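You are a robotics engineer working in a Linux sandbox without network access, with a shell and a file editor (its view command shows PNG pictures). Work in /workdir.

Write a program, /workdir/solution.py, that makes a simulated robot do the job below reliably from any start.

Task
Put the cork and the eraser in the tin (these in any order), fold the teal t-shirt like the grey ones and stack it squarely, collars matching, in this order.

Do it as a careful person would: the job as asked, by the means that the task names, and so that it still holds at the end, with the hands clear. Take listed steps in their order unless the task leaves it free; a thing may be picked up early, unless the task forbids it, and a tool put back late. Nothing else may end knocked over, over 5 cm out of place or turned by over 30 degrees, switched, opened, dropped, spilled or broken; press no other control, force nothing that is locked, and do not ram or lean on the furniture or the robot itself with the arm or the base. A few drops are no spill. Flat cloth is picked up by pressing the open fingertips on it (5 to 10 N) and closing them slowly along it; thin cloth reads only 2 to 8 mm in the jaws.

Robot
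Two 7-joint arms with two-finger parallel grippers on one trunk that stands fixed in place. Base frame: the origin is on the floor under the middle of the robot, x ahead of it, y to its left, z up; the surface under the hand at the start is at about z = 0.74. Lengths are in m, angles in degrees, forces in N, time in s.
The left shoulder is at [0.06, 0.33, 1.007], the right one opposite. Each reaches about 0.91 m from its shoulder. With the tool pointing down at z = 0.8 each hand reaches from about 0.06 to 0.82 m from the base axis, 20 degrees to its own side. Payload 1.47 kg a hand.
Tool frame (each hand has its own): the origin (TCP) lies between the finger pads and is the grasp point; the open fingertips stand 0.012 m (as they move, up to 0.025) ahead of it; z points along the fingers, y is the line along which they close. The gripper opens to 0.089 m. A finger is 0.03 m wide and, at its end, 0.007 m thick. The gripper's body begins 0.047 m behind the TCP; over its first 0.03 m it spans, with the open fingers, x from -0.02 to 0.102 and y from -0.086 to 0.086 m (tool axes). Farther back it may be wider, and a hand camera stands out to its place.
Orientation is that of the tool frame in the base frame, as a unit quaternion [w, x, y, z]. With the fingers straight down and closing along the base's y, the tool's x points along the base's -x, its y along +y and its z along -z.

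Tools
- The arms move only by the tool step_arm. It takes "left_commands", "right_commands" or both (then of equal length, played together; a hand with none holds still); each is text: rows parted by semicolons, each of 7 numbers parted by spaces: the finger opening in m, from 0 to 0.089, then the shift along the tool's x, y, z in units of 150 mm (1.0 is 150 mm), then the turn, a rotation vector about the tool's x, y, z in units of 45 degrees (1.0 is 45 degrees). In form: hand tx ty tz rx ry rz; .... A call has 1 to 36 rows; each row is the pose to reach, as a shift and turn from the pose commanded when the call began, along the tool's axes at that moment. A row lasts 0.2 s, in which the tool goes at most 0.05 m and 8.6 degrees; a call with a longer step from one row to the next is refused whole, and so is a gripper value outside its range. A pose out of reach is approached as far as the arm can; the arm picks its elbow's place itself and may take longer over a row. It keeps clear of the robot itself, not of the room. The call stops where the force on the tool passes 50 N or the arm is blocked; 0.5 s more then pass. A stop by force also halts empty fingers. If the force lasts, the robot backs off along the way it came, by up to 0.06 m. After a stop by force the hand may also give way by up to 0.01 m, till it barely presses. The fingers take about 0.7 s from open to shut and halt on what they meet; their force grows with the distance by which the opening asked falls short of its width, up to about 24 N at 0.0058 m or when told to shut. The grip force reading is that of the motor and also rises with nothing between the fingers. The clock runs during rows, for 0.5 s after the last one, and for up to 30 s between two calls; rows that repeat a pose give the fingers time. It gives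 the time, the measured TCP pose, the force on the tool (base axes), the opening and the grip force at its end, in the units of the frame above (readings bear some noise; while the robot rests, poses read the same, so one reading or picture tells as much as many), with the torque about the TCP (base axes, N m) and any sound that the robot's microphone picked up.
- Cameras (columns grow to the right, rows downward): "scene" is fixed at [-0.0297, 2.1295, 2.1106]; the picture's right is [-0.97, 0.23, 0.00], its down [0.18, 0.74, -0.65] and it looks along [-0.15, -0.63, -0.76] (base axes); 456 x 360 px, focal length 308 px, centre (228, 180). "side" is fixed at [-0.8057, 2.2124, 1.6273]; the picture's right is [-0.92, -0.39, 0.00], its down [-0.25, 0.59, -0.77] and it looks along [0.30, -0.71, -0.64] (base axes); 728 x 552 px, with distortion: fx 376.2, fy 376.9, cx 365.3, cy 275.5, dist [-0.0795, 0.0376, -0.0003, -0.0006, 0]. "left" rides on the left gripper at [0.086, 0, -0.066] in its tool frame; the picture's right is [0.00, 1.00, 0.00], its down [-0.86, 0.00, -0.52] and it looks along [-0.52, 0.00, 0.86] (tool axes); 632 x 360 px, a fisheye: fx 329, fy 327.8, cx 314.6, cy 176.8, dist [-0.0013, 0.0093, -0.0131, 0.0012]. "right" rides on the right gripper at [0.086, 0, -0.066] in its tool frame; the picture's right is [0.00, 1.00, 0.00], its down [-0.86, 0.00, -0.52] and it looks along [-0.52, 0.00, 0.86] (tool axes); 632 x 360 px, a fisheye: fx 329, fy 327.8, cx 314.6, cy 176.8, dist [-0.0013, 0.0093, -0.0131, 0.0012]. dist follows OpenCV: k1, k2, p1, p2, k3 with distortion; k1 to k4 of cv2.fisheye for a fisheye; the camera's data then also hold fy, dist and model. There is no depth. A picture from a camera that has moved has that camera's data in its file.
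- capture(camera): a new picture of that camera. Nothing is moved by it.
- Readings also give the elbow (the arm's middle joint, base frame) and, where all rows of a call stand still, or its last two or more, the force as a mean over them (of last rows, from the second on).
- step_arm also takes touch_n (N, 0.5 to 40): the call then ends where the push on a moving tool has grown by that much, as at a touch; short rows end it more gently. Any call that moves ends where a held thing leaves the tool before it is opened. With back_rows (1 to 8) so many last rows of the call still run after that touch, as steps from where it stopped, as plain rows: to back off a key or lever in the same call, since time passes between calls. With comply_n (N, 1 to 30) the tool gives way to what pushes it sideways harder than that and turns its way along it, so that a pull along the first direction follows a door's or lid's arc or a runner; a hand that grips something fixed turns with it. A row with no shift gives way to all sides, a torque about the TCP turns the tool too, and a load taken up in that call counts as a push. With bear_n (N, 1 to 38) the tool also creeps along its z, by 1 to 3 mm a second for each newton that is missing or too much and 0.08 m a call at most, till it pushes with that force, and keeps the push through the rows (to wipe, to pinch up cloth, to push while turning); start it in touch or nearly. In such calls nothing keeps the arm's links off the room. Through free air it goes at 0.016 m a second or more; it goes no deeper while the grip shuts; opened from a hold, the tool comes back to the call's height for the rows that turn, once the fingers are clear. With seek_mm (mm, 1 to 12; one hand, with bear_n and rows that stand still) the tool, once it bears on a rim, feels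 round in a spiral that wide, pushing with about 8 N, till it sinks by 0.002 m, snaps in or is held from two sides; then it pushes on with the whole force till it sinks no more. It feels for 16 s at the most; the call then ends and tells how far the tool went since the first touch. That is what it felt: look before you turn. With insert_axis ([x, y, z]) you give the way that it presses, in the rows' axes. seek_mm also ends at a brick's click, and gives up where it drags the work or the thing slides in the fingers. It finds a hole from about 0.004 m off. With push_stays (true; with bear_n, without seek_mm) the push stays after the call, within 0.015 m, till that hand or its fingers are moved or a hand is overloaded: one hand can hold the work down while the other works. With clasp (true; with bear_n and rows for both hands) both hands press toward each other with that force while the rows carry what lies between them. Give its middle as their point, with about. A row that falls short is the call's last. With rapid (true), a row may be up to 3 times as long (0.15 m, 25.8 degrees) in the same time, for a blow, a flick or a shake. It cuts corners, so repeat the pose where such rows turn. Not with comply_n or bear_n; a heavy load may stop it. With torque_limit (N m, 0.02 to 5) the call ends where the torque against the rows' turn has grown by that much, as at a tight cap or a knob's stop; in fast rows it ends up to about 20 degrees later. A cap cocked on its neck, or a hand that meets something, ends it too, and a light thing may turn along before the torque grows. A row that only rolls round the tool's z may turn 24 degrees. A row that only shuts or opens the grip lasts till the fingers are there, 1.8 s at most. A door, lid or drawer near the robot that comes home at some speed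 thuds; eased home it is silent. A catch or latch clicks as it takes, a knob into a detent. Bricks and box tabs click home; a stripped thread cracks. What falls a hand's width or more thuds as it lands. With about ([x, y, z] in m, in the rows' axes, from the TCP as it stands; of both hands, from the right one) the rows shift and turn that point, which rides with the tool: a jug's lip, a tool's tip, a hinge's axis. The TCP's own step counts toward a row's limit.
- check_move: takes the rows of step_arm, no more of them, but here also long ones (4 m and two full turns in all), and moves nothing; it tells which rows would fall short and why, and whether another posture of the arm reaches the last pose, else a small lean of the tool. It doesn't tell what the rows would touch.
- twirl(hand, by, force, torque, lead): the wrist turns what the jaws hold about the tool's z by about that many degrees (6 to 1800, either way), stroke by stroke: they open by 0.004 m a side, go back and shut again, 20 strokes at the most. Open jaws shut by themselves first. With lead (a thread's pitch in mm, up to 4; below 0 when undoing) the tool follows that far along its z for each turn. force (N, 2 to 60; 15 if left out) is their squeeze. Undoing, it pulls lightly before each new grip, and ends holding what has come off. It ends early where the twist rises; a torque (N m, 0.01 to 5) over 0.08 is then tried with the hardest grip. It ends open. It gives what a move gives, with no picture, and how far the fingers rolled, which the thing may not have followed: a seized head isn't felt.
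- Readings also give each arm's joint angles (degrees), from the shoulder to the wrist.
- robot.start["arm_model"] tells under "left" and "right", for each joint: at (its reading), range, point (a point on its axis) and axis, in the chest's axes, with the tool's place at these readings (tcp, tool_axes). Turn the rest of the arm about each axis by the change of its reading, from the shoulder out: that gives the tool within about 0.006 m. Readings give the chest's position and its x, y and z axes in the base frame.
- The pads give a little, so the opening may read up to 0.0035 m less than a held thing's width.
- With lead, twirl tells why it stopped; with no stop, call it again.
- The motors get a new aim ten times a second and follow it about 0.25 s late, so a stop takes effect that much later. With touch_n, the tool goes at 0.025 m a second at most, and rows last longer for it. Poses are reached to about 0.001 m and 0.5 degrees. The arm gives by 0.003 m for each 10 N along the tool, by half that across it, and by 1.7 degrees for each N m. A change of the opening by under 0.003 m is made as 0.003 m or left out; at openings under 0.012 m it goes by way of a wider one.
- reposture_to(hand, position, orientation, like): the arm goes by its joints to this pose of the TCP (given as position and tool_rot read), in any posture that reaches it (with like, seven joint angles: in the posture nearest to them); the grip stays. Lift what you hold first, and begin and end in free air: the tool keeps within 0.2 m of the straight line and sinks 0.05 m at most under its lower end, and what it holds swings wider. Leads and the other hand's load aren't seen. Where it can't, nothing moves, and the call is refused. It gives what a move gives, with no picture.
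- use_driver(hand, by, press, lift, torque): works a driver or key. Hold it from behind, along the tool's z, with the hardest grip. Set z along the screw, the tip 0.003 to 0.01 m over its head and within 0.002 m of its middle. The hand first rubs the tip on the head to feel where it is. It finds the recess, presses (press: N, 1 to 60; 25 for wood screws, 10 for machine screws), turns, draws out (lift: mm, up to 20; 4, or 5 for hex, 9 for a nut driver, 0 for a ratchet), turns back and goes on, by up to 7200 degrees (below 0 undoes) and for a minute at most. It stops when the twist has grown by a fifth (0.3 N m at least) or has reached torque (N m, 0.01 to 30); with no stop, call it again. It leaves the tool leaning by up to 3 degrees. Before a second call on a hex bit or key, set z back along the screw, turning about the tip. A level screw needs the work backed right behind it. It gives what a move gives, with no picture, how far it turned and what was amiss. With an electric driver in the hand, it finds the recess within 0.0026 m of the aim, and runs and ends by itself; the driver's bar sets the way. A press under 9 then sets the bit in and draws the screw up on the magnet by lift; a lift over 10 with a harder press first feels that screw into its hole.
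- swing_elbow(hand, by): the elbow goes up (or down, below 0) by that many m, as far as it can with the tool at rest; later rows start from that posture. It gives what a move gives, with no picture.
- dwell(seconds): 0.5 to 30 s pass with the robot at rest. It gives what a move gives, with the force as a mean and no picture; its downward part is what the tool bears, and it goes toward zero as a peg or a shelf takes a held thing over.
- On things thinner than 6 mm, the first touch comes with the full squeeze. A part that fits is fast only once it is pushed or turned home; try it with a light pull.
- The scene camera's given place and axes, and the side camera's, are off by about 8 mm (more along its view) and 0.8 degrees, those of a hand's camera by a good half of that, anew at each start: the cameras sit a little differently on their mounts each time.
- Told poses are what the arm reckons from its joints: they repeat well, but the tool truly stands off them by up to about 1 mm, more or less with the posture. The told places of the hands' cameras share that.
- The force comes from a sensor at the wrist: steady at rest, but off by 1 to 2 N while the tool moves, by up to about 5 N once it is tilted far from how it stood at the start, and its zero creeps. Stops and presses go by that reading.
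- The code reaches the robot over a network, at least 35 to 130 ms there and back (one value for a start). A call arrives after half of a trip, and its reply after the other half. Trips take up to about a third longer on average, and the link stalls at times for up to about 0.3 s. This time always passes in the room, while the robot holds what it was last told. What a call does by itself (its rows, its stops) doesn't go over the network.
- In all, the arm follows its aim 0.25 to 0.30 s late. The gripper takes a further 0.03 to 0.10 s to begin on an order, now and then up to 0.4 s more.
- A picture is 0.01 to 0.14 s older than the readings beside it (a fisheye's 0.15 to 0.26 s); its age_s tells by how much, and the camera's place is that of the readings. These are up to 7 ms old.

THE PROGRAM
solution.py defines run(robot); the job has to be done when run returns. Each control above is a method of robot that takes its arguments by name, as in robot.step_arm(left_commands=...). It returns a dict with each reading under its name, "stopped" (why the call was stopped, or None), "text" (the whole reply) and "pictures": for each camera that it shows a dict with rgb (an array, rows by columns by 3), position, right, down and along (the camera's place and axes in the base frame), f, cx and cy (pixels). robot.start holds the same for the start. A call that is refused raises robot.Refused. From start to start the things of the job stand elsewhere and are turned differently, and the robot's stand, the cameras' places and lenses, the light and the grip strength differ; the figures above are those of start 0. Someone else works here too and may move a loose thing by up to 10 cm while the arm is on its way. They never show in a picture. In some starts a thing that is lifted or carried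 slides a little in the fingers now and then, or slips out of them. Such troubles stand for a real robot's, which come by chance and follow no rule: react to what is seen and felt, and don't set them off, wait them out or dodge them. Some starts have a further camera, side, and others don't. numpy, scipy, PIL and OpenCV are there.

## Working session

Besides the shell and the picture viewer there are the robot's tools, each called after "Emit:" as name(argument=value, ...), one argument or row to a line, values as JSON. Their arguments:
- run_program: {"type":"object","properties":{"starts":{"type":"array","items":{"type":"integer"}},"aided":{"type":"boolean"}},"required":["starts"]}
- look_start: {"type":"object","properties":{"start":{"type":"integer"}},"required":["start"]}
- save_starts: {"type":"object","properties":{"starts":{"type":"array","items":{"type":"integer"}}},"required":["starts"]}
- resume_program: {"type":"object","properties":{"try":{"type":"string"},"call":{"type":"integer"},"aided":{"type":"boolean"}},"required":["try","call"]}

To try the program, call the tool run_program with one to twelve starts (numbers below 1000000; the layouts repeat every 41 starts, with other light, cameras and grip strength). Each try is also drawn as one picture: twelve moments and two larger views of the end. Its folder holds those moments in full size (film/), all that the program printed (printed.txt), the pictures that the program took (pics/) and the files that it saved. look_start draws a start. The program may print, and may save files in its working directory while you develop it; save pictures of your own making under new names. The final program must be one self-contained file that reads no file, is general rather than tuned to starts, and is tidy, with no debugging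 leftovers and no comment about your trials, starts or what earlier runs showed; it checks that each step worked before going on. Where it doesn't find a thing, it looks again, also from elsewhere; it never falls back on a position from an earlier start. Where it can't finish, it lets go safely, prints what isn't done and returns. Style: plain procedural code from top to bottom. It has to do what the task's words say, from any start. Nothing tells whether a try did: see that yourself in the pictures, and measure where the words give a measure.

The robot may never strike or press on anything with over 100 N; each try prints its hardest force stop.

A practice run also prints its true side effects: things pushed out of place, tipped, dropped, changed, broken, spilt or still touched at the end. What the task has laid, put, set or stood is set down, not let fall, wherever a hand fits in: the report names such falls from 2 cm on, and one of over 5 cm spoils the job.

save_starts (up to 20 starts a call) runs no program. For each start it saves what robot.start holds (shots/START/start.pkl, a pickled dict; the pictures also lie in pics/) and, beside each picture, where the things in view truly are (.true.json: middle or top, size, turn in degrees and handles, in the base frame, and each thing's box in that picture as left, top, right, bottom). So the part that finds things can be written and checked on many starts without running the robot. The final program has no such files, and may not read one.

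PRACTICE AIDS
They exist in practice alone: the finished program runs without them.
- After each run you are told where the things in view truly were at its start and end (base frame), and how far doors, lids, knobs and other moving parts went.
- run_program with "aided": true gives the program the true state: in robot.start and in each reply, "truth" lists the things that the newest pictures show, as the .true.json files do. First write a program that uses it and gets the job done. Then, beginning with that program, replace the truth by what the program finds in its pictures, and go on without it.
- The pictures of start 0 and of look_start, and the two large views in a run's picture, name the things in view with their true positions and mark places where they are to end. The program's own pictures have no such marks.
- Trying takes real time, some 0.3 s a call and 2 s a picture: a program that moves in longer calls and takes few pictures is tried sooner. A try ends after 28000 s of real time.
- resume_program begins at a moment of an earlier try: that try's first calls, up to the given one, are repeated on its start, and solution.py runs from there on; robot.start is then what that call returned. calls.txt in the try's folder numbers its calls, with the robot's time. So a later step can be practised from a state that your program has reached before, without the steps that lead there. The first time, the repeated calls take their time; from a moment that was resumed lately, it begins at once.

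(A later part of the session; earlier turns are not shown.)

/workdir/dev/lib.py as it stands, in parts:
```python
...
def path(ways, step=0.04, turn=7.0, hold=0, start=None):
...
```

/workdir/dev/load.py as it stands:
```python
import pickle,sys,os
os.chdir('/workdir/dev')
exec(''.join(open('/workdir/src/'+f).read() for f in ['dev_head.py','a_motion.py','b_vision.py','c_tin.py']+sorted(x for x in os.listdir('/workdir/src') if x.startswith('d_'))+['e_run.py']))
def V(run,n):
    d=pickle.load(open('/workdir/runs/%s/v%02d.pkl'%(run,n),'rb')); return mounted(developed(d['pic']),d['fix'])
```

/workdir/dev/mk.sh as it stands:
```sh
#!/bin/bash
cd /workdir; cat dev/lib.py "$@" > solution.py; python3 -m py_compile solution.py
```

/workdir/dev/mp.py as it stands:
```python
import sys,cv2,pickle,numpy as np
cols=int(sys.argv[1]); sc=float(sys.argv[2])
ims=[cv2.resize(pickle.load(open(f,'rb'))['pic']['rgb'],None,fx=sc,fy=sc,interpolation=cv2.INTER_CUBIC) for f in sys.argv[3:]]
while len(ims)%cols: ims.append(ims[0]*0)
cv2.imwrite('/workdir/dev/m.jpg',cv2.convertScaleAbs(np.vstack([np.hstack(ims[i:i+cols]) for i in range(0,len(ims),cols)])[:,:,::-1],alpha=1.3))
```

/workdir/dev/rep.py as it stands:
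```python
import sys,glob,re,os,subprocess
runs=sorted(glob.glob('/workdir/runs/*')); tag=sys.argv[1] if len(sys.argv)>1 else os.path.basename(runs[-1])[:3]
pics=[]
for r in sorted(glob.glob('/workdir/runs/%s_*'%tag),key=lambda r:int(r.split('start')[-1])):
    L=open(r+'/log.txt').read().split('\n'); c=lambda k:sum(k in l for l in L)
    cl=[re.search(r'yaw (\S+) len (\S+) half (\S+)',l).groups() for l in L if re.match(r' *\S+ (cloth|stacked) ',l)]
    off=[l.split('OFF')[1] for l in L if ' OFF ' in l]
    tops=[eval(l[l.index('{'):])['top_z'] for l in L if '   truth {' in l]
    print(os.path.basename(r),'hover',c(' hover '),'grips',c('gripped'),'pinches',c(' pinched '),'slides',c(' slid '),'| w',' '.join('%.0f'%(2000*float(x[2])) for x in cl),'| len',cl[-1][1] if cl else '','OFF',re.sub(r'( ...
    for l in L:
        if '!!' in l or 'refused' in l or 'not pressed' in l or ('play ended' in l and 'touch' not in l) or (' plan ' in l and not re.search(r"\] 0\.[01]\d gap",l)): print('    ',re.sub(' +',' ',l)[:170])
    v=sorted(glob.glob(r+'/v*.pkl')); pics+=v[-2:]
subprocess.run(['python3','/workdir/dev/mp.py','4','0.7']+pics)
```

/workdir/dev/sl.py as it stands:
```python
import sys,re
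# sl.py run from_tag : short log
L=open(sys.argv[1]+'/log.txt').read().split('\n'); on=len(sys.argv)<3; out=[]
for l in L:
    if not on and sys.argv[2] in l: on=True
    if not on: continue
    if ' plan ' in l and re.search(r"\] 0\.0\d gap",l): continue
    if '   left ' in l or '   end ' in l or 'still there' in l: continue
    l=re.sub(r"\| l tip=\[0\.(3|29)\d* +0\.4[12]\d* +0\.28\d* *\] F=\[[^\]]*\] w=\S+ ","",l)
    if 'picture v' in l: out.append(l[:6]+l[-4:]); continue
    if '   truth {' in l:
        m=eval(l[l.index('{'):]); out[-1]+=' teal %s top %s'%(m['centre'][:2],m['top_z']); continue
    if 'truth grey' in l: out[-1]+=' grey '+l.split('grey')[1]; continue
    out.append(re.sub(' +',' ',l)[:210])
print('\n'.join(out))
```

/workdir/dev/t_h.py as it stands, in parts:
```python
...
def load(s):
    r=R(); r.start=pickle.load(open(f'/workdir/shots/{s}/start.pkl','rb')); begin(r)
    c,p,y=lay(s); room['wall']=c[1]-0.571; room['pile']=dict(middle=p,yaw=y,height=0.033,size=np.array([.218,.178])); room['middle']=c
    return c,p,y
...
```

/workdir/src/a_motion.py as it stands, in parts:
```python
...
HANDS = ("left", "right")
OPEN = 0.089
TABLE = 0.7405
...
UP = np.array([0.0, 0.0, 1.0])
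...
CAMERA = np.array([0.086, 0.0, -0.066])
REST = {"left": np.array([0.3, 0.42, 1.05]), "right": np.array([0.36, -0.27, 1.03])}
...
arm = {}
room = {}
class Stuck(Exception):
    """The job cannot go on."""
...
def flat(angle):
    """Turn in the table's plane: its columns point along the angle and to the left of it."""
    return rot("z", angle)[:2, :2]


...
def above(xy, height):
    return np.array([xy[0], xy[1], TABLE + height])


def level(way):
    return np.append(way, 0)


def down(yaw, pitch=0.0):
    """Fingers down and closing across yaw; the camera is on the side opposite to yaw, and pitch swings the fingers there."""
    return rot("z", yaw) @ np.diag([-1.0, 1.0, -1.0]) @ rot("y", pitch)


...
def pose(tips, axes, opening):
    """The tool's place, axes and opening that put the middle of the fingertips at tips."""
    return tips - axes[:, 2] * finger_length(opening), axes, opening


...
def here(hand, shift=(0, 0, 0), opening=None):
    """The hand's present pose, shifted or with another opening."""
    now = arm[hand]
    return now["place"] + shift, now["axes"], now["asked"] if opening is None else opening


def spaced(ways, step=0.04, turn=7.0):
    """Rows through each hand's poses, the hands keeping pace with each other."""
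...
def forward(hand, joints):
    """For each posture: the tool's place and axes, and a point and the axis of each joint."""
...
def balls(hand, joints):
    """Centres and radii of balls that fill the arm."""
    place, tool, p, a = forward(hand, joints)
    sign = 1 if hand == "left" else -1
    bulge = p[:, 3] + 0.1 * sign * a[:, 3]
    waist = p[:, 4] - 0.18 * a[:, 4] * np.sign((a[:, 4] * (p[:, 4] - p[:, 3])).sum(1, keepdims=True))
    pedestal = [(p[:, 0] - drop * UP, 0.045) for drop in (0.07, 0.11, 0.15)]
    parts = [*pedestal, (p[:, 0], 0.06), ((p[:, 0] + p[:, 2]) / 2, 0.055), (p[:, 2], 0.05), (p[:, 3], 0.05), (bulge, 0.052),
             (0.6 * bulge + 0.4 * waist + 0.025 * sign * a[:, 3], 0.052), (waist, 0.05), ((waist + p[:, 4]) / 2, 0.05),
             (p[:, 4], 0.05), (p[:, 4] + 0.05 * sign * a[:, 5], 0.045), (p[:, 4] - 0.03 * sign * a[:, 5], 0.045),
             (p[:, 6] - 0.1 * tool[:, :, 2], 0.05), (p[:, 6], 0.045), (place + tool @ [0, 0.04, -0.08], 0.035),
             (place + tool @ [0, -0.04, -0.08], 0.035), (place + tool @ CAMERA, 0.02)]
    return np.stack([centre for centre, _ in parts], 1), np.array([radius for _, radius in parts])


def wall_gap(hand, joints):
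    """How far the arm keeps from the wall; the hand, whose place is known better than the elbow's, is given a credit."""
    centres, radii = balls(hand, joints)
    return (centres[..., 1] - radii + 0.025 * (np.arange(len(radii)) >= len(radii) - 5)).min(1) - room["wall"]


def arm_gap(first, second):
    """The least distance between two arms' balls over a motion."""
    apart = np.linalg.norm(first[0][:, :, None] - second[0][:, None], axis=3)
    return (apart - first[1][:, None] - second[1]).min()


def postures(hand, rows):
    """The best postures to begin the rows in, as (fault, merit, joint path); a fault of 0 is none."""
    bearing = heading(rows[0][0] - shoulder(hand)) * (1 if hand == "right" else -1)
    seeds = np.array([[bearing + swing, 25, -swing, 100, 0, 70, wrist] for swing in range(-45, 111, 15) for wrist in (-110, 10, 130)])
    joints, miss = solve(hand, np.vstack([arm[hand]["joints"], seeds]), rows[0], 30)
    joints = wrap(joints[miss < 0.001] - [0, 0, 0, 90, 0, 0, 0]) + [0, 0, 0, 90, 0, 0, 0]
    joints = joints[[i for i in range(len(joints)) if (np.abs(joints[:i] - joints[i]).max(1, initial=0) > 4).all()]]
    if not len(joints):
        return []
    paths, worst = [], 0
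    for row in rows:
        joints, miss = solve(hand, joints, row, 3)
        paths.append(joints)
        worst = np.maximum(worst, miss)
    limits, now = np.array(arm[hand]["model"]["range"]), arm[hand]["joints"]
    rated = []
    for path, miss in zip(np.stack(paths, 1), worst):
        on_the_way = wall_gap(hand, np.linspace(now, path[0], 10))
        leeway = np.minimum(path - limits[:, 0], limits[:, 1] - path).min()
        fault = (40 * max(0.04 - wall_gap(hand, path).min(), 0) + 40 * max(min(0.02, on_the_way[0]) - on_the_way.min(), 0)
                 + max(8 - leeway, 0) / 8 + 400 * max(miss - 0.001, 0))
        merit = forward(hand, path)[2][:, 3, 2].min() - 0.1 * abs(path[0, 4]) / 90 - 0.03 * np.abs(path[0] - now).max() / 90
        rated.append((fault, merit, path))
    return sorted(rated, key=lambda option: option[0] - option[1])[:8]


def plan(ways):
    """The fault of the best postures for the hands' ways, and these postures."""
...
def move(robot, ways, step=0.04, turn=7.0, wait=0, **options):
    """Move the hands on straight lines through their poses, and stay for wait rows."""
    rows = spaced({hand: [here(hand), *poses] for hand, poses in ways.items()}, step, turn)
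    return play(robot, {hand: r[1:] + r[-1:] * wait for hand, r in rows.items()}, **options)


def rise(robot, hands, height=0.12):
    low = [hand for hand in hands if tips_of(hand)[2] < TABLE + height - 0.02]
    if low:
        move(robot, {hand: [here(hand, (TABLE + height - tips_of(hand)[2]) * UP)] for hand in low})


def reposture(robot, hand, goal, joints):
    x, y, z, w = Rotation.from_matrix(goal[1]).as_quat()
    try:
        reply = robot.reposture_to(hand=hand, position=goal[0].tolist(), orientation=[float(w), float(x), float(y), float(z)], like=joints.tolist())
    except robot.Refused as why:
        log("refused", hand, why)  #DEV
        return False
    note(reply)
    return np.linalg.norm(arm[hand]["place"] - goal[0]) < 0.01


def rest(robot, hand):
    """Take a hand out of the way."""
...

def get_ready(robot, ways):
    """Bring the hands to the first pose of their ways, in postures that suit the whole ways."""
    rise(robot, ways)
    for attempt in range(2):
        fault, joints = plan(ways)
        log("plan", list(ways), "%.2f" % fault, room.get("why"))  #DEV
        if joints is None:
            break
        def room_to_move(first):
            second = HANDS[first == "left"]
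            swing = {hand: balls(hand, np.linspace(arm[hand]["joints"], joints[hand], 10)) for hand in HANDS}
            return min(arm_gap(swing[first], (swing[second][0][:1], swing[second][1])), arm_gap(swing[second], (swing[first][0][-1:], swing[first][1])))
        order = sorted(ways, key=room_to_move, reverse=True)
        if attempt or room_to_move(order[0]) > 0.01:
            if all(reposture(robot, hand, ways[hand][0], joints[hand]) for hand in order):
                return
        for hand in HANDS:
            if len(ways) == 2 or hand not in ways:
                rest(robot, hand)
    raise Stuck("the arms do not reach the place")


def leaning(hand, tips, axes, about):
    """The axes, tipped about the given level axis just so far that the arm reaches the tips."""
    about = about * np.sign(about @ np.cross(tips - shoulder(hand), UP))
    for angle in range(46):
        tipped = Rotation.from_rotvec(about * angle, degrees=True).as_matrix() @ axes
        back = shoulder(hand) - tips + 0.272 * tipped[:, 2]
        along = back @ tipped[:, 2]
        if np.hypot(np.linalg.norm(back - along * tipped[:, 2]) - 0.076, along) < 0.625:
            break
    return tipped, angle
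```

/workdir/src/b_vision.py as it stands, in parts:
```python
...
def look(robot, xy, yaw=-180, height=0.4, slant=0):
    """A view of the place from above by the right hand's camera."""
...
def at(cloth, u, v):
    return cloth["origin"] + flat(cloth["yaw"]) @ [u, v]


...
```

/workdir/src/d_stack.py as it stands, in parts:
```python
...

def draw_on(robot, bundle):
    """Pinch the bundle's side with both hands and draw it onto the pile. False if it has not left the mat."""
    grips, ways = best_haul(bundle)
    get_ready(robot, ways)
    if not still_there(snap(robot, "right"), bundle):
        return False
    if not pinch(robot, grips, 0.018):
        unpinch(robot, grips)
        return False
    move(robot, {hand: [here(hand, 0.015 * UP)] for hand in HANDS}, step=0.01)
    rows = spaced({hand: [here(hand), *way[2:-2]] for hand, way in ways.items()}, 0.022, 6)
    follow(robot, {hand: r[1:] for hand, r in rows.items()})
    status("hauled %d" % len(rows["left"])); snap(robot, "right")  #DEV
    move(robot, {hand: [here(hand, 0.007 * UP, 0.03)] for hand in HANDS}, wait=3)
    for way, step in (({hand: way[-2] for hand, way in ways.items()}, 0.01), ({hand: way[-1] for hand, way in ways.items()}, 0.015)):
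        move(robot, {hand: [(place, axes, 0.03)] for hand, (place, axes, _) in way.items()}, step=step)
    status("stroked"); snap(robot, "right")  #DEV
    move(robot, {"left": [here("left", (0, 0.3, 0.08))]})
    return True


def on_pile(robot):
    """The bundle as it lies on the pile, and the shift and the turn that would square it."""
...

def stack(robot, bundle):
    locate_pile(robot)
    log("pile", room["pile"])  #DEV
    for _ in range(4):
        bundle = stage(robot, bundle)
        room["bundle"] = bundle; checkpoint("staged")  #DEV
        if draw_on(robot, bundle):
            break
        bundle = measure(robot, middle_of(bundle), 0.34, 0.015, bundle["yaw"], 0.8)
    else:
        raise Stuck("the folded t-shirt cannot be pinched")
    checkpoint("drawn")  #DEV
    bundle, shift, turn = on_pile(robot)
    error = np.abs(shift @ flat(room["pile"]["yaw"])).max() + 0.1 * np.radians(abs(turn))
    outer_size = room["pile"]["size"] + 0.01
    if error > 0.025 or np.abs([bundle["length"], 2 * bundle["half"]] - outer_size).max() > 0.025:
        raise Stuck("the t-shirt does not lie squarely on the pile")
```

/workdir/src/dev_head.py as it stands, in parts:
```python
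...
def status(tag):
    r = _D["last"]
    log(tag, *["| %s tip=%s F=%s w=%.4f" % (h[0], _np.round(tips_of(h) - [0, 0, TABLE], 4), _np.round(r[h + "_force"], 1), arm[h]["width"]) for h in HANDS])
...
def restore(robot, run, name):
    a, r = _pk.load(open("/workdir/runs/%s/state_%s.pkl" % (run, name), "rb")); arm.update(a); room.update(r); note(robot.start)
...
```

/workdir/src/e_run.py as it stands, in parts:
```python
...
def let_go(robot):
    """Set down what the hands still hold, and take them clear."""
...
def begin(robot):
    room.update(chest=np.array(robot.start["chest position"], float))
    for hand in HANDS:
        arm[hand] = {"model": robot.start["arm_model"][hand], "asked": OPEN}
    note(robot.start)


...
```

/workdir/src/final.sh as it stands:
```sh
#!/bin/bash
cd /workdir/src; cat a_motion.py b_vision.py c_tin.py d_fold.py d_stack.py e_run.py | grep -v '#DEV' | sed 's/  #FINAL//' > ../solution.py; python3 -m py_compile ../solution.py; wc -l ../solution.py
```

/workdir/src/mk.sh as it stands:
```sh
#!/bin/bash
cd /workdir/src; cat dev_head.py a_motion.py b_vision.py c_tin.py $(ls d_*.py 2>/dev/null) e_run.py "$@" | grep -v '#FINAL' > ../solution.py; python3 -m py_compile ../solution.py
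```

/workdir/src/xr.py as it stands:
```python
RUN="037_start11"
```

View /workdir/dev/m.jpg

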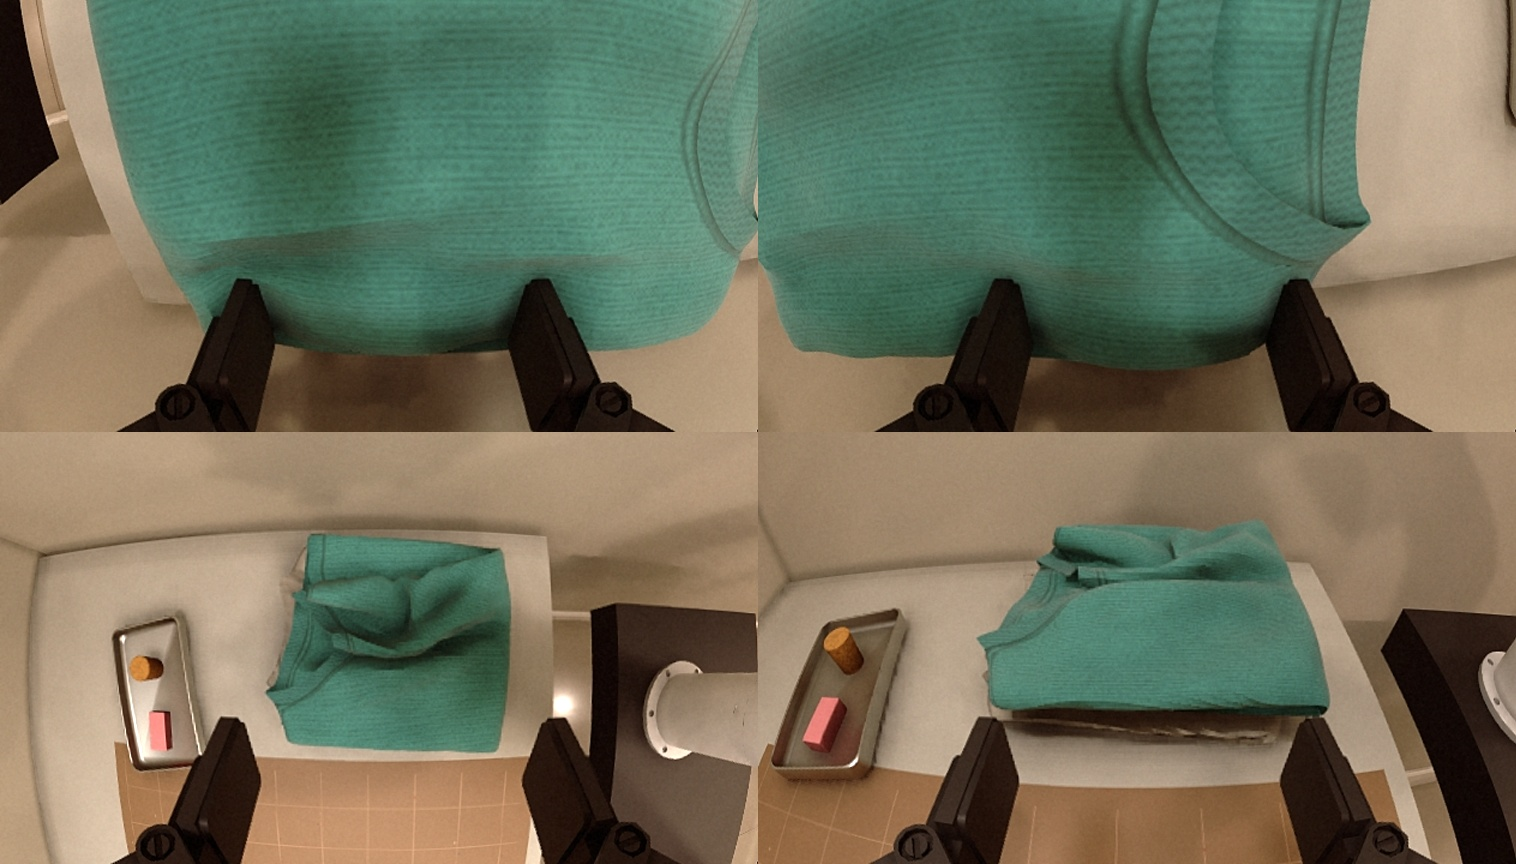

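```bash
cd /workdir/src; python3 - <<'E'
s=open('d_stack.py').read()
s=s.replace('''    move(robot, {"left": [here("left", (0, 0.3, 0.08))]})
''','''    move(robot, {hand: [here(hand, (0, 0.01, 0.04))] for hand in HANDS})
    move(robot, {"left": [here("left", (0, 0.3, 0.04))]})
''')
s=s.replace('''def stack(robot, bundle):''','''def pat(robot, bundle):
    """Pat down the ridge that the pinch has left along the bundle's side."""
    axes, top = down(bundle["yaw"] - 90), room["pile"]["height"] + 0.024
    spots = [at(bundle, u, 0.022 - bundle["half"]) for u in (0.072, bundle["length"] - 0.075)]
    ways = [[pose(above(xy, top + over), axes, 0.08) for over in (0.12, 0.025, 0)] for xy in spots]
    get_ready(robot, {"right": ways[0] + ways[1]})
    for high, near, low in ways:
        move(robot, {"right": [high, near]}, wait=1)
        move(robot, {"right": [low]}, step=0.004, touch_n=2)
        status("patted")  #DEV
        move(robot, {"right": [near, high]}, step=0.02)
    rise(robot, ["right"], top + 0.12)


def stack(robot, bundle):''')
s=s.replace('''    bundle, shift, turn = on_pile(robot)
''','''    pat(robot, on_pile(robot)[0])
    bundle, shift, turn = on_pile(robot)
''')
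open('d_stack.py','w').write(s)
E
cat > x9.py <<'E'
def run(robot):
    begin(robot); restore(robot, "043_start4102", "drawn")
    pat(robot, on_pile(robot)[0])
    on_pile(robot)
    look(robot, room["pile"]["middle"], -270, 0.22, 45)
E
./mk.sh x9.py; sed -i "s/('play ended' in l and 'touch' not in l)/('play ended' in l and 'changed by as much' not in l)/" ../dev/rep.py
```

```text
(no output)
```

Emit:
resume_program(
  try="043_start4102",
  call=155,
  aided=true,
)

```text
start 4102: the program crashed; ended at 296 s after 6 calls; force stops 2, the hardest at 50 N; side effects: rt tee is still touched; picture: runs/045_start4102/film.png
truly, at the start (base frame, m): cork middle [0.505, -0.217, 0.757], turned -6.0 degrees; tin top [0.695, -0.352, 0.744], turned -79.0 degrees; eraser middle [0.407, 0.319, 0.748], turned 170.0 degrees; teal t-shirt middle [0.521, 0.02, 0.742], its own corners (two of the hem, then the upper outer ends) [[0.29, -0.146, 0.742], [0.289, 0.187, 0.742], [0.636, 0.273, 0.743], [0.636, -0.232, 0.743]], the middle of its top edge [0.724, 0.02, 0.742], 100% lying open; folded grey t-shirt middle [0.438, -0.415, 0.771], turned -95.0 degrees; folded grey t-shirt middle [0.448, -0.417, 0.75], turned -98.0 degrees; tin middle [0.695, -0.352, 0.75], turned -79.0 degrees; palette middle [0.393, 0.383, 0.749], turned -90.0 degrees; thimble cup middle [0.32, 0.381, 0.753], turned -90.0 degrees; model cradle middle [0.486, 0.41, 0.747], turned -90.0 degrees; wooden painting handle middle [0.398, 0.453, 0.768], turned -90.0 degrees; coal store middle [0.582, 0.44, 0.774], turned -90.0 degrees
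truly, at the end (base frame, m): tin top [0.695, -0.352, 0.744], turned -79.0 degrees; teal t-shirt middle [0.429, -0.415, 0.793], its own corners (two of the hem, then the upper outer ends) [[0.528, -0.39, 0.791], [0.514, -0.451, 0.79], [0.46, -0.374, 0.801], [0.449, -0.364, 0.805]], the middle of its top edge [0.54, -0.416, 0.786], 29% lying open; folded grey t-shirt middle [0.438, -0.415, 0.771], turned -95.0 degrees; folded grey t-shirt middle [0.448, -0.417, 0.75], turned -98.0 degrees; thimble cup middle [0.32, 0.443, 0.753], turned -90.0 degrees; thimble cup middle [0.32, 0.381, 0.753], turned -90.0 degrees; wooden painting handle middle [0.398, 0.453, 0.768], turned -90.0 degrees; palette middle [0.393, 0.383, 0.749], turned -90.0 degrees; purple brush middle [0.374, 0.566, 0.756], turned 1.0 degrees; drip tray middle [0.315, 0.579, 0.746], turned -90.0 degrees; model cradle middle [0.486, 0.41, 0.747], turned -90.0 degrees; tin middle [0.695, -0.352, 0.75], turned -79.0 degrees; coal store middle [0.582, 0.44, 0.774], turned -90.0 degrees
Traceback (most recent call last):
  File "solution.py", line 1253, in run
    pat(robot, on_pile(robot)[0])
    ~~~^^^^^^^^^^^^^^^^^^^^^^^^^^
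  File "solution.py", line 1182, in pat
    get_ready(robot, {"right": ways[0] + ways[1]})
    ~~~~~~~~~^^^^^^^^^^^^^^^^^^^^^^^^^^^^^^^^^^^^^
  File "solution.py", line 311, in get_ready
    raise Stuck("the arms do not reach the place")
<run_path>.Stuck: the arms do not reach the place
```

```bash
cd /workdir; R=$(ls -d runs/* | tail -1); python3 dev/sl.py $R | cut -c1-130; python3 dev/mp.py 3 1.0 $(ls $R/v*.pkl | tail -3)
```

```text
 290.5 v01 teal [0.429, -0.415] top 0.828 grey  [0.438, -0.415, 0.771] -95.0
 290.5 stacked [ 0.3265 -0.4085] yaw -4.0 len 0.2251 half 0.0977
 290.5 OFF [ 0.0008 -0.0014] -0.08084264927372242
 290.5 plan ['right'] 0.39 gap 0.351 wall 0.030 faults 0.00 0.39
 294.0 plan ['right'] 0.44 gap 0.351 wall 0.030 faults 0.00 0.44
```

View /workdir/dev/m.jpg

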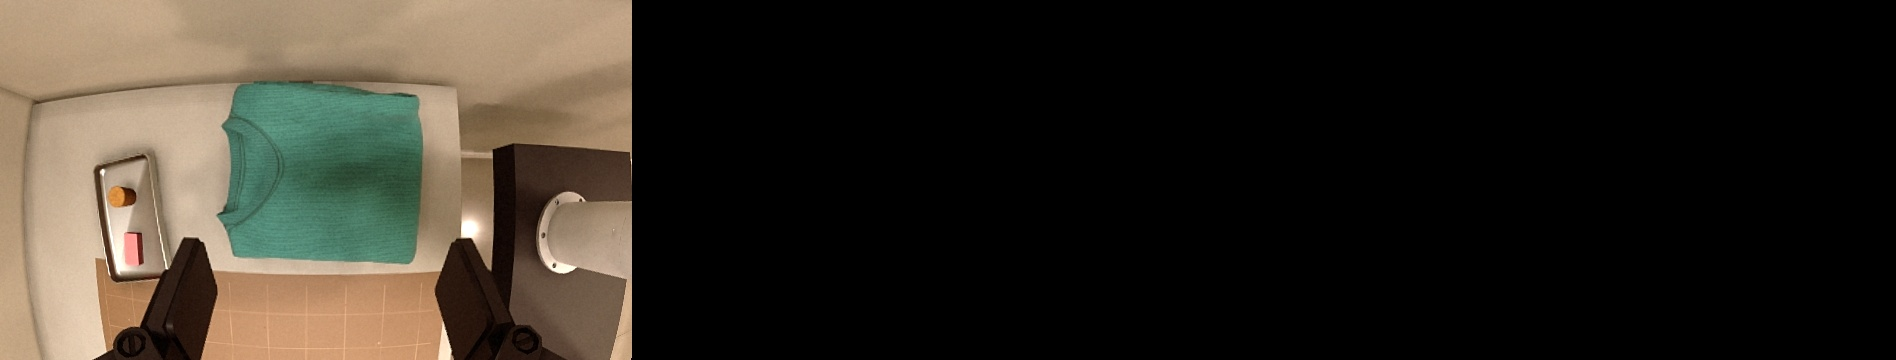

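```bash
cd /workdir; tail -7 runs/045_start4102/calls.txt; cat runs/045_start4102/printed.txt | head -5; python3 - <<'E'
from PIL import Image
im=Image.open('/workdir/runs/045_start4102/film.png'); print(im.size); im.crop((0,600,1280,1000)).save('/workdir/dev/m.jpg')
E
```

```text
155 283.4 s step_arm
156 286.8 s reposture_to
157 289.3 s reposture_to
158 290.5 s step_arm
159 290.6 s capture
160 294.0 s reposture_to
161 296.1 s reposture_to
Traceback (most recent call last):
(1280, 1000)
```

View /workdir/dev/m.jpg

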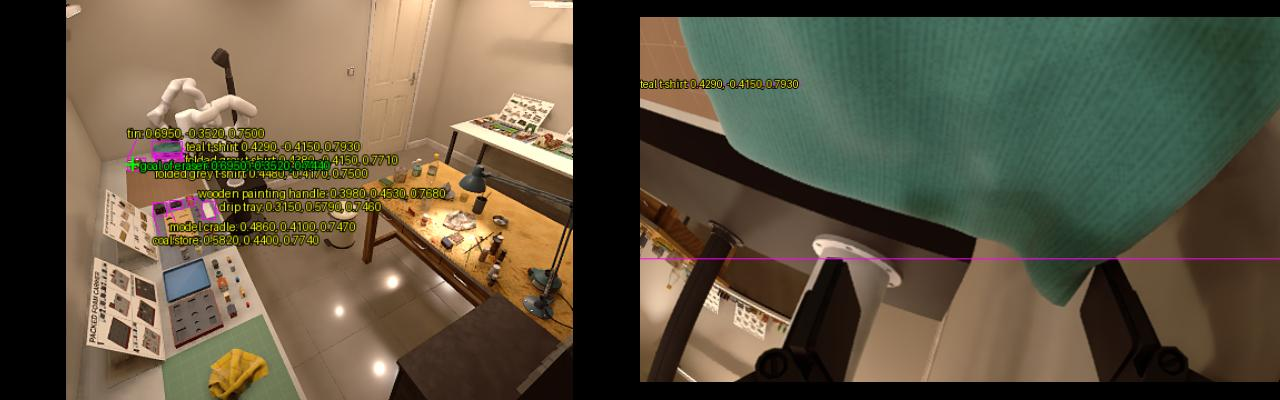

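```bash
cd /workdir; cat > dev/t_r.py <<'E'
exec(open('/workdir/dev/load.py').read())
def log(*a): pass
a,r=pickle.load(open('/workdir/runs/043_start4102/state_drawn.pkl','rb')); arm.update(a); room.update(r)
def go(hand,ways):
    f,j=plan({hand:ways}); path=np.linspace(arm[hand]['joints'],j[hand],12); c,rad=balls(hand,path); p,t,_,_=forward(hand,path)
    low=np.minimum((c[:,3:,2]-rad[3:]).min(1),p[:,2]+0.02*t[:,2,2])-TABLE
    print(hand,'%.2f'%f,np.round(arm[hand]['joints']),np.round(j[hand]),'\n  low',np.round(low,3),'\n  wall',np.round(wall_gap(hand,path),3))
    arm[hand].update(joints=j[hand],place=ways[0][0],axes=ways[0][1])
go('left',[(REST['left'],down(90),0.03)])
pile=room['pile']; axes=down(-270,35); eye=above(pile['middle']+flat(-270)[:,0]*0.4*np.tan(np.radians(4)),0.4)
go('right',[(eye-axes@CAMERA,axes,OPEN)])
bundle=dict(origin=np.array([0.3265,-0.4085]),yaw=-4.0,length=0.2251,half=0.0977)
axes, top = down(bundle["yaw"] - 90), room["pile"]["height"] + 0.024
spots = [at(bundle, u, 0.022 - bundle["half"]) for u in (0.072, bundle["length"] - 0.075)]
ways = [[pose(above(xy, top + over), axes, 0.08) for over in (0.12, 0.025, 0)] for xy in spots]
for o in postures('right',spaced({'right':ways[0]+ways[1]},0.05,10)['right']): print(round(o[0],2),round(o[1],2),np.round(o[2][0]))
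go('right',ways[0]+ways[1]); print(arm['right']['model']['range'])
E
python3 dev/t_r.py
```

```text
left 0.00 [ -55.   10.  119.  139.   51.    2. -169.] [ -21.  -45.   -0.  140.   -0.   84. -111.] 
  low [0.206 0.171 0.14  0.124 0.122 0.134 0.157 0.186 0.206 0.206 0.206 0.206] 
  wall [0.436 0.462 0.498 0.543 0.593 0.646 0.68  0.716 0.752 0.755 0.755 0.758]
right 0.00 [ -8.  15.   5. 113. -34.  71.  22.] [-24. -19.  35. 127. -24.  77. 106.] 
  low [0.139 0.155 0.171 0.186 0.201 0.206 0.206 0.206 0.206 0.206 0.206 0.206] 
  wall [0.056 0.058 0.06  0.063 0.068 0.073 0.079 0.085 0.093 0.102 0.111 0.121]
0.39 1.12 [  83.   41. -118.  138.   38.   69. -143.]
0.4 1.08 [  78.   48. -115.  137.   44.   74. -148.]
0.86 1.15 [  91.   33. -123.  139.   31.   64. -137.]
2.49 1.2 [ 127.   19. -154.  140.   10.   57. -120.]
2.5 1.19 [ -61.  -20.   33.  140.   13.   58. -122.]
2.52 1.2 [ 134.   18. -160.  140.    7.   57. -118.]
2.53 1.21 [ -43.  -18.   17.  140.    6.   57. -116.]
2.6 1.21 [ -26.  -17.    0.  140.    0.   57. -112.]
right 0.39 [-24. -19.  35. 127. -24.  77. 106.] [  83.   41. -118.  138.   38.   69. -143.] 
  low [0.206 0.206 0.187 0.145 0.108 0.08  0.062 0.055 0.061 0.081 0.118 0.171] 
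  wall [0.121 0.093 0.074 0.065 0.067 0.073 0.056 0.043 0.034 0.033 0.029 0.036]
[[-175.0, 175.0], [-116.0, 118.0], [-175.0, 175.0], [-3.0, 181.0], [-175.0, 175.0], [-95.0, 178.0], [-175.0, 175.0]]
```

```bash
cd /workdir/src; python3 - <<'E'
s=open('a_motion.py').read()
s=s.replace('''def arm_gap(first, second):''','''def swing_fault(hand, joints):
    """How badly the swing from the present posture to this one nears the wall or dips toward the things on the table."""
    swing = np.linspace(arm[hand]["joints"], joints, 12)
    centres, radii = balls(hand, swing)
    place, tool = forward(hand, swing)[:2]
    low = np.minimum((centres[..., 2] - radii).min(1), place[:, 2] + 0.02 * tool[:, 2, 2]) - TABLE
    wall = wall_gap(hand, swing)
    room["swing"] = "low %.3f %.3f %.3f wall %.3f" % (low[0], low.min(), low[-1], wall.min())  #DEV
    return 40 * (max(min(0.02, wall[0]) - wall.min(), 0) + max(min(0.12, low[0], low[-1]) - 0.02 - low.min(), 0))


def arm_gap(first, second):''')
s=s.replace('''        on_the_way = wall_gap(hand, np.linspace(now, path[0], 10))
''','')
s=s.replace('''        fault = (40 * max(0.04 - wall_gap(hand, path).min(), 0) + 40 * max(min(0.02, on_the_way[0]) - on_the_way.min(), 0)
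                 + max(8 - leeway, 0) / 8 + 400 * max(miss - 0.001, 0))
''','''        fault = 40 * max(0.04 - wall_gap(hand, path).min(), 0) + swing_fault(hand, path[0]) + max(8 - leeway, 0) / 8 + 400 * max(miss - 0.001, 0)
''')
s=s.replace("for drop in (0.07, 0.11, 0.15)]","for drop in (0.05, 0.1)]")
s=s.replace('''    x, y, z, w = Rotation.from_matrix(goal[1]).as_quat()
''','''    log("swing", hand, "%.2f" % swing_fault(hand, joints), room["swing"])  #DEV
    x, y, z, w = Rotation.from_matrix(goal[1]).as_quat()
''')
old=s[s.index('def get_ready'):s.index('def leaning')]
new='''def swing_gap(first, joints):
    """How far the arms keep apart when first swings to its joints, and then the other one."""
    second = HANDS[first == "left"]
    swing = {hand: balls(hand, np.linspace(arm[hand]["joints"], joints[hand], 10)) for hand in HANDS}
    return min(arm_gap(swing[first], (swing[second][0][:1], swing[second][1])), arm_gap(swing[second], (swing[first][0][-1:], swing[first][1])))


def get_ready(robot, ways):
    """Bring the hands to the first pose of their ways, in postures that suit the whole ways; by way of their rest if need be."""
    rise(robot, ways)
    for attempt in range(2):
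        joints = plan(ways)[1]
        log("plan", list(ways), "%.2f" % plan(ways)[0], room.get("why"))  #DEV
        if joints is None:
            break
        order = sorted(ways, key=lambda hand: swing_gap(hand, joints), reverse=True)
        awkward = [hand for hand in ways if swing_fault(hand, joints[hand]) > 0.2]
        if attempt or (swing_gap(order[0], joints) > 0.01 and not awkward):
            if all(reposture(robot, hand, ways[hand][0], joints[hand]) for hand in order):
                return
            rise(robot, ways)
        for hand in HANDS:
            if len(ways) == 2 or hand not in ways or hand in awkward:
                rest(robot, hand)
    raise Stuck("the arms do not reach the place")


'''
s=s.replace(old,new)
open('a_motion.py','w').write(s)

s=open('d_stack.py').read()
old=s[s.index('def pat('):s.index('def stack(')]
s=s.replace(old,'').replace('''    pat(robot, on_pile(robot)[0])
''','')
s=s.replace('''def draw_on(robot, bundle):''','''def pat(robot, place, axes):
    """Pat down the ridge that the pinch has left, the right hand going from this pose toward the pile's rear."""
    rest(robot, "left")
    spots = [place - back * level(flat(room["pile"]["yaw"])[:, 0]) for back in (0, 0.065, 0.13)]
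    move(robot, {"right": [(place + 0.05 * UP, axes, 0.02)]})
    for spot_ in spots:
        move(robot, {"right": [(spot_ + 0.035 * UP, axes, 0.02), (spot_, axes, 0.02)]}, step=0.012, wait=1)
        status("patted")  #DEV
        move(robot, {"right": [(spot_ + 0.035 * UP, axes, 0.02)]}, step=0.018)
    move(robot, {"right": [here("right", (0, 0.05, 0.09))]})


def draw_on(robot, bundle):''')
s=s.replace("spot_","low").replace("    spots = [place - back","    lows = [place - back").replace("for low in spots:","for low in lows:")
s=s.replace('''    move(robot, {hand: [here(hand, (0, 0.01, 0.04))] for hand in HANDS})
    move(robot, {"left": [here("left", (0, 0.3, 0.04))]})
''','''    move(robot, {hand: [here(hand, (0, 0.01, 0.03))] for hand in HANDS})
    move(robot, {"left": [here("left", (0, 0.3, 0.05))]})
    place, axes, _ = ways["right"][-2]
    pat(robot, place - 0.011 * UP, axes)
''')
open('d_stack.py','w').write(s)
E
cat > x7.py <<'E'
def run(robot):
    begin(robot); restore(robot, RUN, "staged")
    draw_on(robot, room["bundle"]); on_pile(robot)
    look(robot, room["pile"]["middle"], -270, 0.22, 45)
    let_go(robot)
E
echo 'RUN="043_start4102"' > xr.py; ./mk.sh xr.py x7.py; grep "256\.[0-9] s" ../runs/043_start4102/calls.txt; python3 ../dev/t_r.py | tail -4
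```

```text
138 256.5 s step_arm
139 256.5 s capture
right 2.20 [-24. -19.  35. 127. -24.  77. 106.] [  91.   33. -123.  139.   31.   64. -137.] 
  low [0.28  0.239 0.196 0.156 0.12  0.092 0.074 0.067 0.072 0.091 0.124 0.171] 
  wall [0.121 0.093 0.074 0.064 0.064 0.072 0.062 0.049 0.04  0.036 0.037 0.036]
[[-175.0, 175.0], [-116.0, 118.0], [-175.0, 175.0], [-3.0, 181.0], [-175.0, 175.0], [-95.0, 178.0], [-175.0, 175.0]]
```

Emit:
resume_program(
  try="043_start4102",
  call=139,
  aided=true,
)

```text
start 4102: the program ran to its end; ended at 317 s after 34 calls; force stops 0; side effects: none; picture: runs/046_start4102/film.png
truly, at the start (base frame, m): cork middle [0.505, -0.217, 0.757], turned -6.0 degrees; tin top [0.695, -0.352, 0.744], turned -79.0 degrees; eraser middle [0.407, 0.319, 0.748], turned 170.0 degrees; teal t-shirt middle [0.521, 0.02, 0.742], its own corners (two of the hem, then the upper outer ends) [[0.29, -0.146, 0.742], [0.289, 0.187, 0.742], [0.636, 0.273, 0.743], [0.636, -0.232, 0.743]], the middle of its top edge [0.724, 0.02, 0.742], 100% lying open; folded grey t-shirt middle [0.438, -0.415, 0.771], turned -95.0 degrees; folded grey t-shirt middle [0.448, -0.417, 0.75], turned -98.0 degrees; tin middle [0.695, -0.352, 0.75], turned -79.0 degrees; palette middle [0.393, 0.383, 0.749], turned -90.0 degrees; thimble cup middle [0.32, 0.381, 0.753], turned -90.0 degrees; model cradle middle [0.486, 0.41, 0.747], turned -90.0 degrees; wooden painting handle middle [0.398, 0.453, 0.768], turned -90.0 degrees; coal store middle [0.582, 0.44, 0.774], turned -90.0 degrees
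truly, at the end (base frame, m): cork middle [0.7, -0.383, 0.761], turned -16.0 degrees; tin top [0.695, -0.352, 0.744], turned -79.0 degrees; eraser middle [0.689, -0.313, 0.752], turned 91.0 degrees; teal t-shirt middle [0.428, -0.416, 0.792], its own corners (two of the hem, then the upper outer ends) [[0.527, -0.39, 0.791], [0.512, -0.451, 0.791], [0.459, -0.375, 0.802], [0.448, -0.365, 0.805]], the middle of its top edge [0.539, -0.417, 0.786], 29% lying open; thimble cup middle [0.32, 0.443, 0.753], turned -90.0 degrees; thimble cup middle [0.32, 0.381, 0.753], turned -90.0 degrees; wooden painting handle middle [0.398, 0.453, 0.768], turned -90.0 degrees; folded grey t-shirt middle [0.438, -0.415, 0.771], turned -95.0 degrees; palette middle [0.393, 0.383, 0.749], turned -90.0 degrees; folded grey t-shirt middle [0.448, -0.417, 0.75], turned -98.0 degrees; purple brush middle [0.374, 0.566, 0.756], turned 1.0 degrees; drip tray middle [0.315, 0.579, 0.746], turned -90.0 degrees; model cradle middle [0.486, 0.41, 0.747], turned -90.0 degrees; coal store middle [0.582, 0.44, 0.774], turned -90.0 degrees; tin middle [0.695, -0.352, 0.75], turned -79.0 degrees
```

```bash
cd /workdir; R=$(ls -d runs/* | tail -1); python3 dev/sl.py $R | cut -c1-150; python3 dev/mp.py 2 1.2 $(ls $R/v*.pkl | tail -2)
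```

```text
 256.5 haul 44 0.02 (14, 12) 0.0
 256.5 swing right 0.00 low 0.121 0.102 0.102 wall 0.066
 258.6 swing left 0.00 low 0.121 0.102 0.102 wall 0.395
 261.3 v01 teal [0.527, -0.085] top 0.777 grey  [0.438, -0.415, 0.771] -95.0
 269.4 pressed | l tip=[ 0.4283 -0.1145 0.0081] F=[-2.1 1. 5.9] w=0.0545 | r tip=[ 0.5457 -0.1864 0.0076] F=[-1.4 -1.1 6. ] w=0.0545
 272.1 pinched | l tip=[ 0.444 -0.0945 0.0107] F=[-0.8 -2. 5.9] w=0.0085 | r tip=[ 0.5603 -0.1643 0.0091] F=[-1.6 -1. 6.2] w=0.0080
 278.7 hauled 25 | l tip=[ 0.357 -0.454 0.0671] F=[ 1.9 -0.1 0.2] w=0.0073 | r tip=[ 0.4971 -0.4706 0.0627] F=[-1.5 1.1 0.3] w=0.0075
 278.7 v02 teal [0.429, -0.409] top 0.834 grey  [0.438, -0.415, 0.771] -95.0
 283.2 stroked | l tip=[ 0.3466 -0.4464 0.1308] F=[-0.1 -0.2 0.1] w=0.0305 | r tip=[ 0.5058 -0.4745 0.1352] F=[-0.3 0.7 -0.2] w=0.0295
 283.2 v03 teal [0.428, -0.416] top 0.828 grey  [0.438, -0.415, 0.771] -95.0
 288.3 swing left 0.00 low 0.121 0.109 0.121 wall 0.446
 294.4 patted | r tip=[ 0.4955 -0.495 0.0607] F=[0.3 0.6 1.4] w=0.0195
 298.0 patted | r tip=[ 0.4305 -0.4912 0.0605] F=[-0.3 0.2 1.1] w=0.0195
 301.7 patted | r tip=[ 0.3657 -0.4869 0.0609] F=[0. 0.2 1.4] w=0.0195
 303.9 swing right 0.00 low 0.121 0.121 0.121 wall 0.081
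 307.9 v04 teal [0.428, -0.416] top 0.817 grey  [0.438, -0.415, 0.771] -95.0
 307.9 stacked [ 0.3257 -0.4124] yaw -2.5 len 0.2241 half 0.0980
 307.9 OFF [-0.0002 -0.0026] 1.3491102619243556
 307.9 swing right 0.00 low 0.121 0.105 0.105 wall 0.093
 310.4 v05 teal [0.428, -0.416] top 0.817 grey  [0.438, -0.415, 0.771] -95.0
 311.5 swing right 0.00 low 0.121 0.121 0.121 wall 0.047
```

View /workdir/dev/m.jpg

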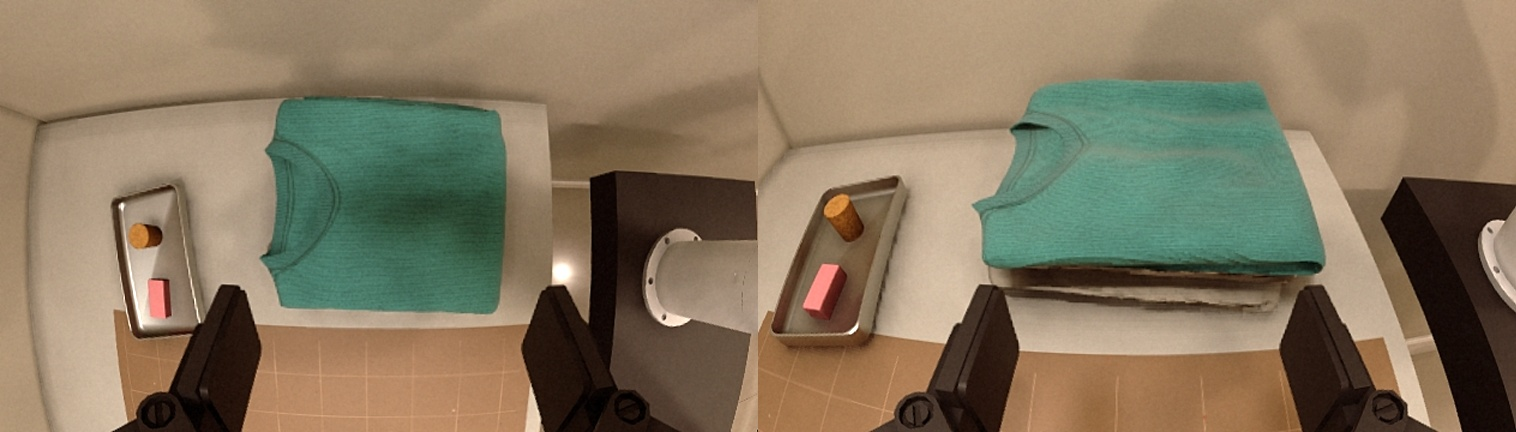

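```bash
cd /workdir/src; ./mk.sh; sed -i "s/or 'not pressed' in l or/or 'not pressed' in l or (' swing ' in l and ' 0.00 low' not in l) or/" ../dev/rep.py; python3 -c "print([41*k+l for k,l in zip((3,7,12,20,33,47,58,71),(35,30,17,33,36,1,39,28))])"
```

```text
[158, 317, 509, 853, 1389, 1928, 2417, 2939]
```

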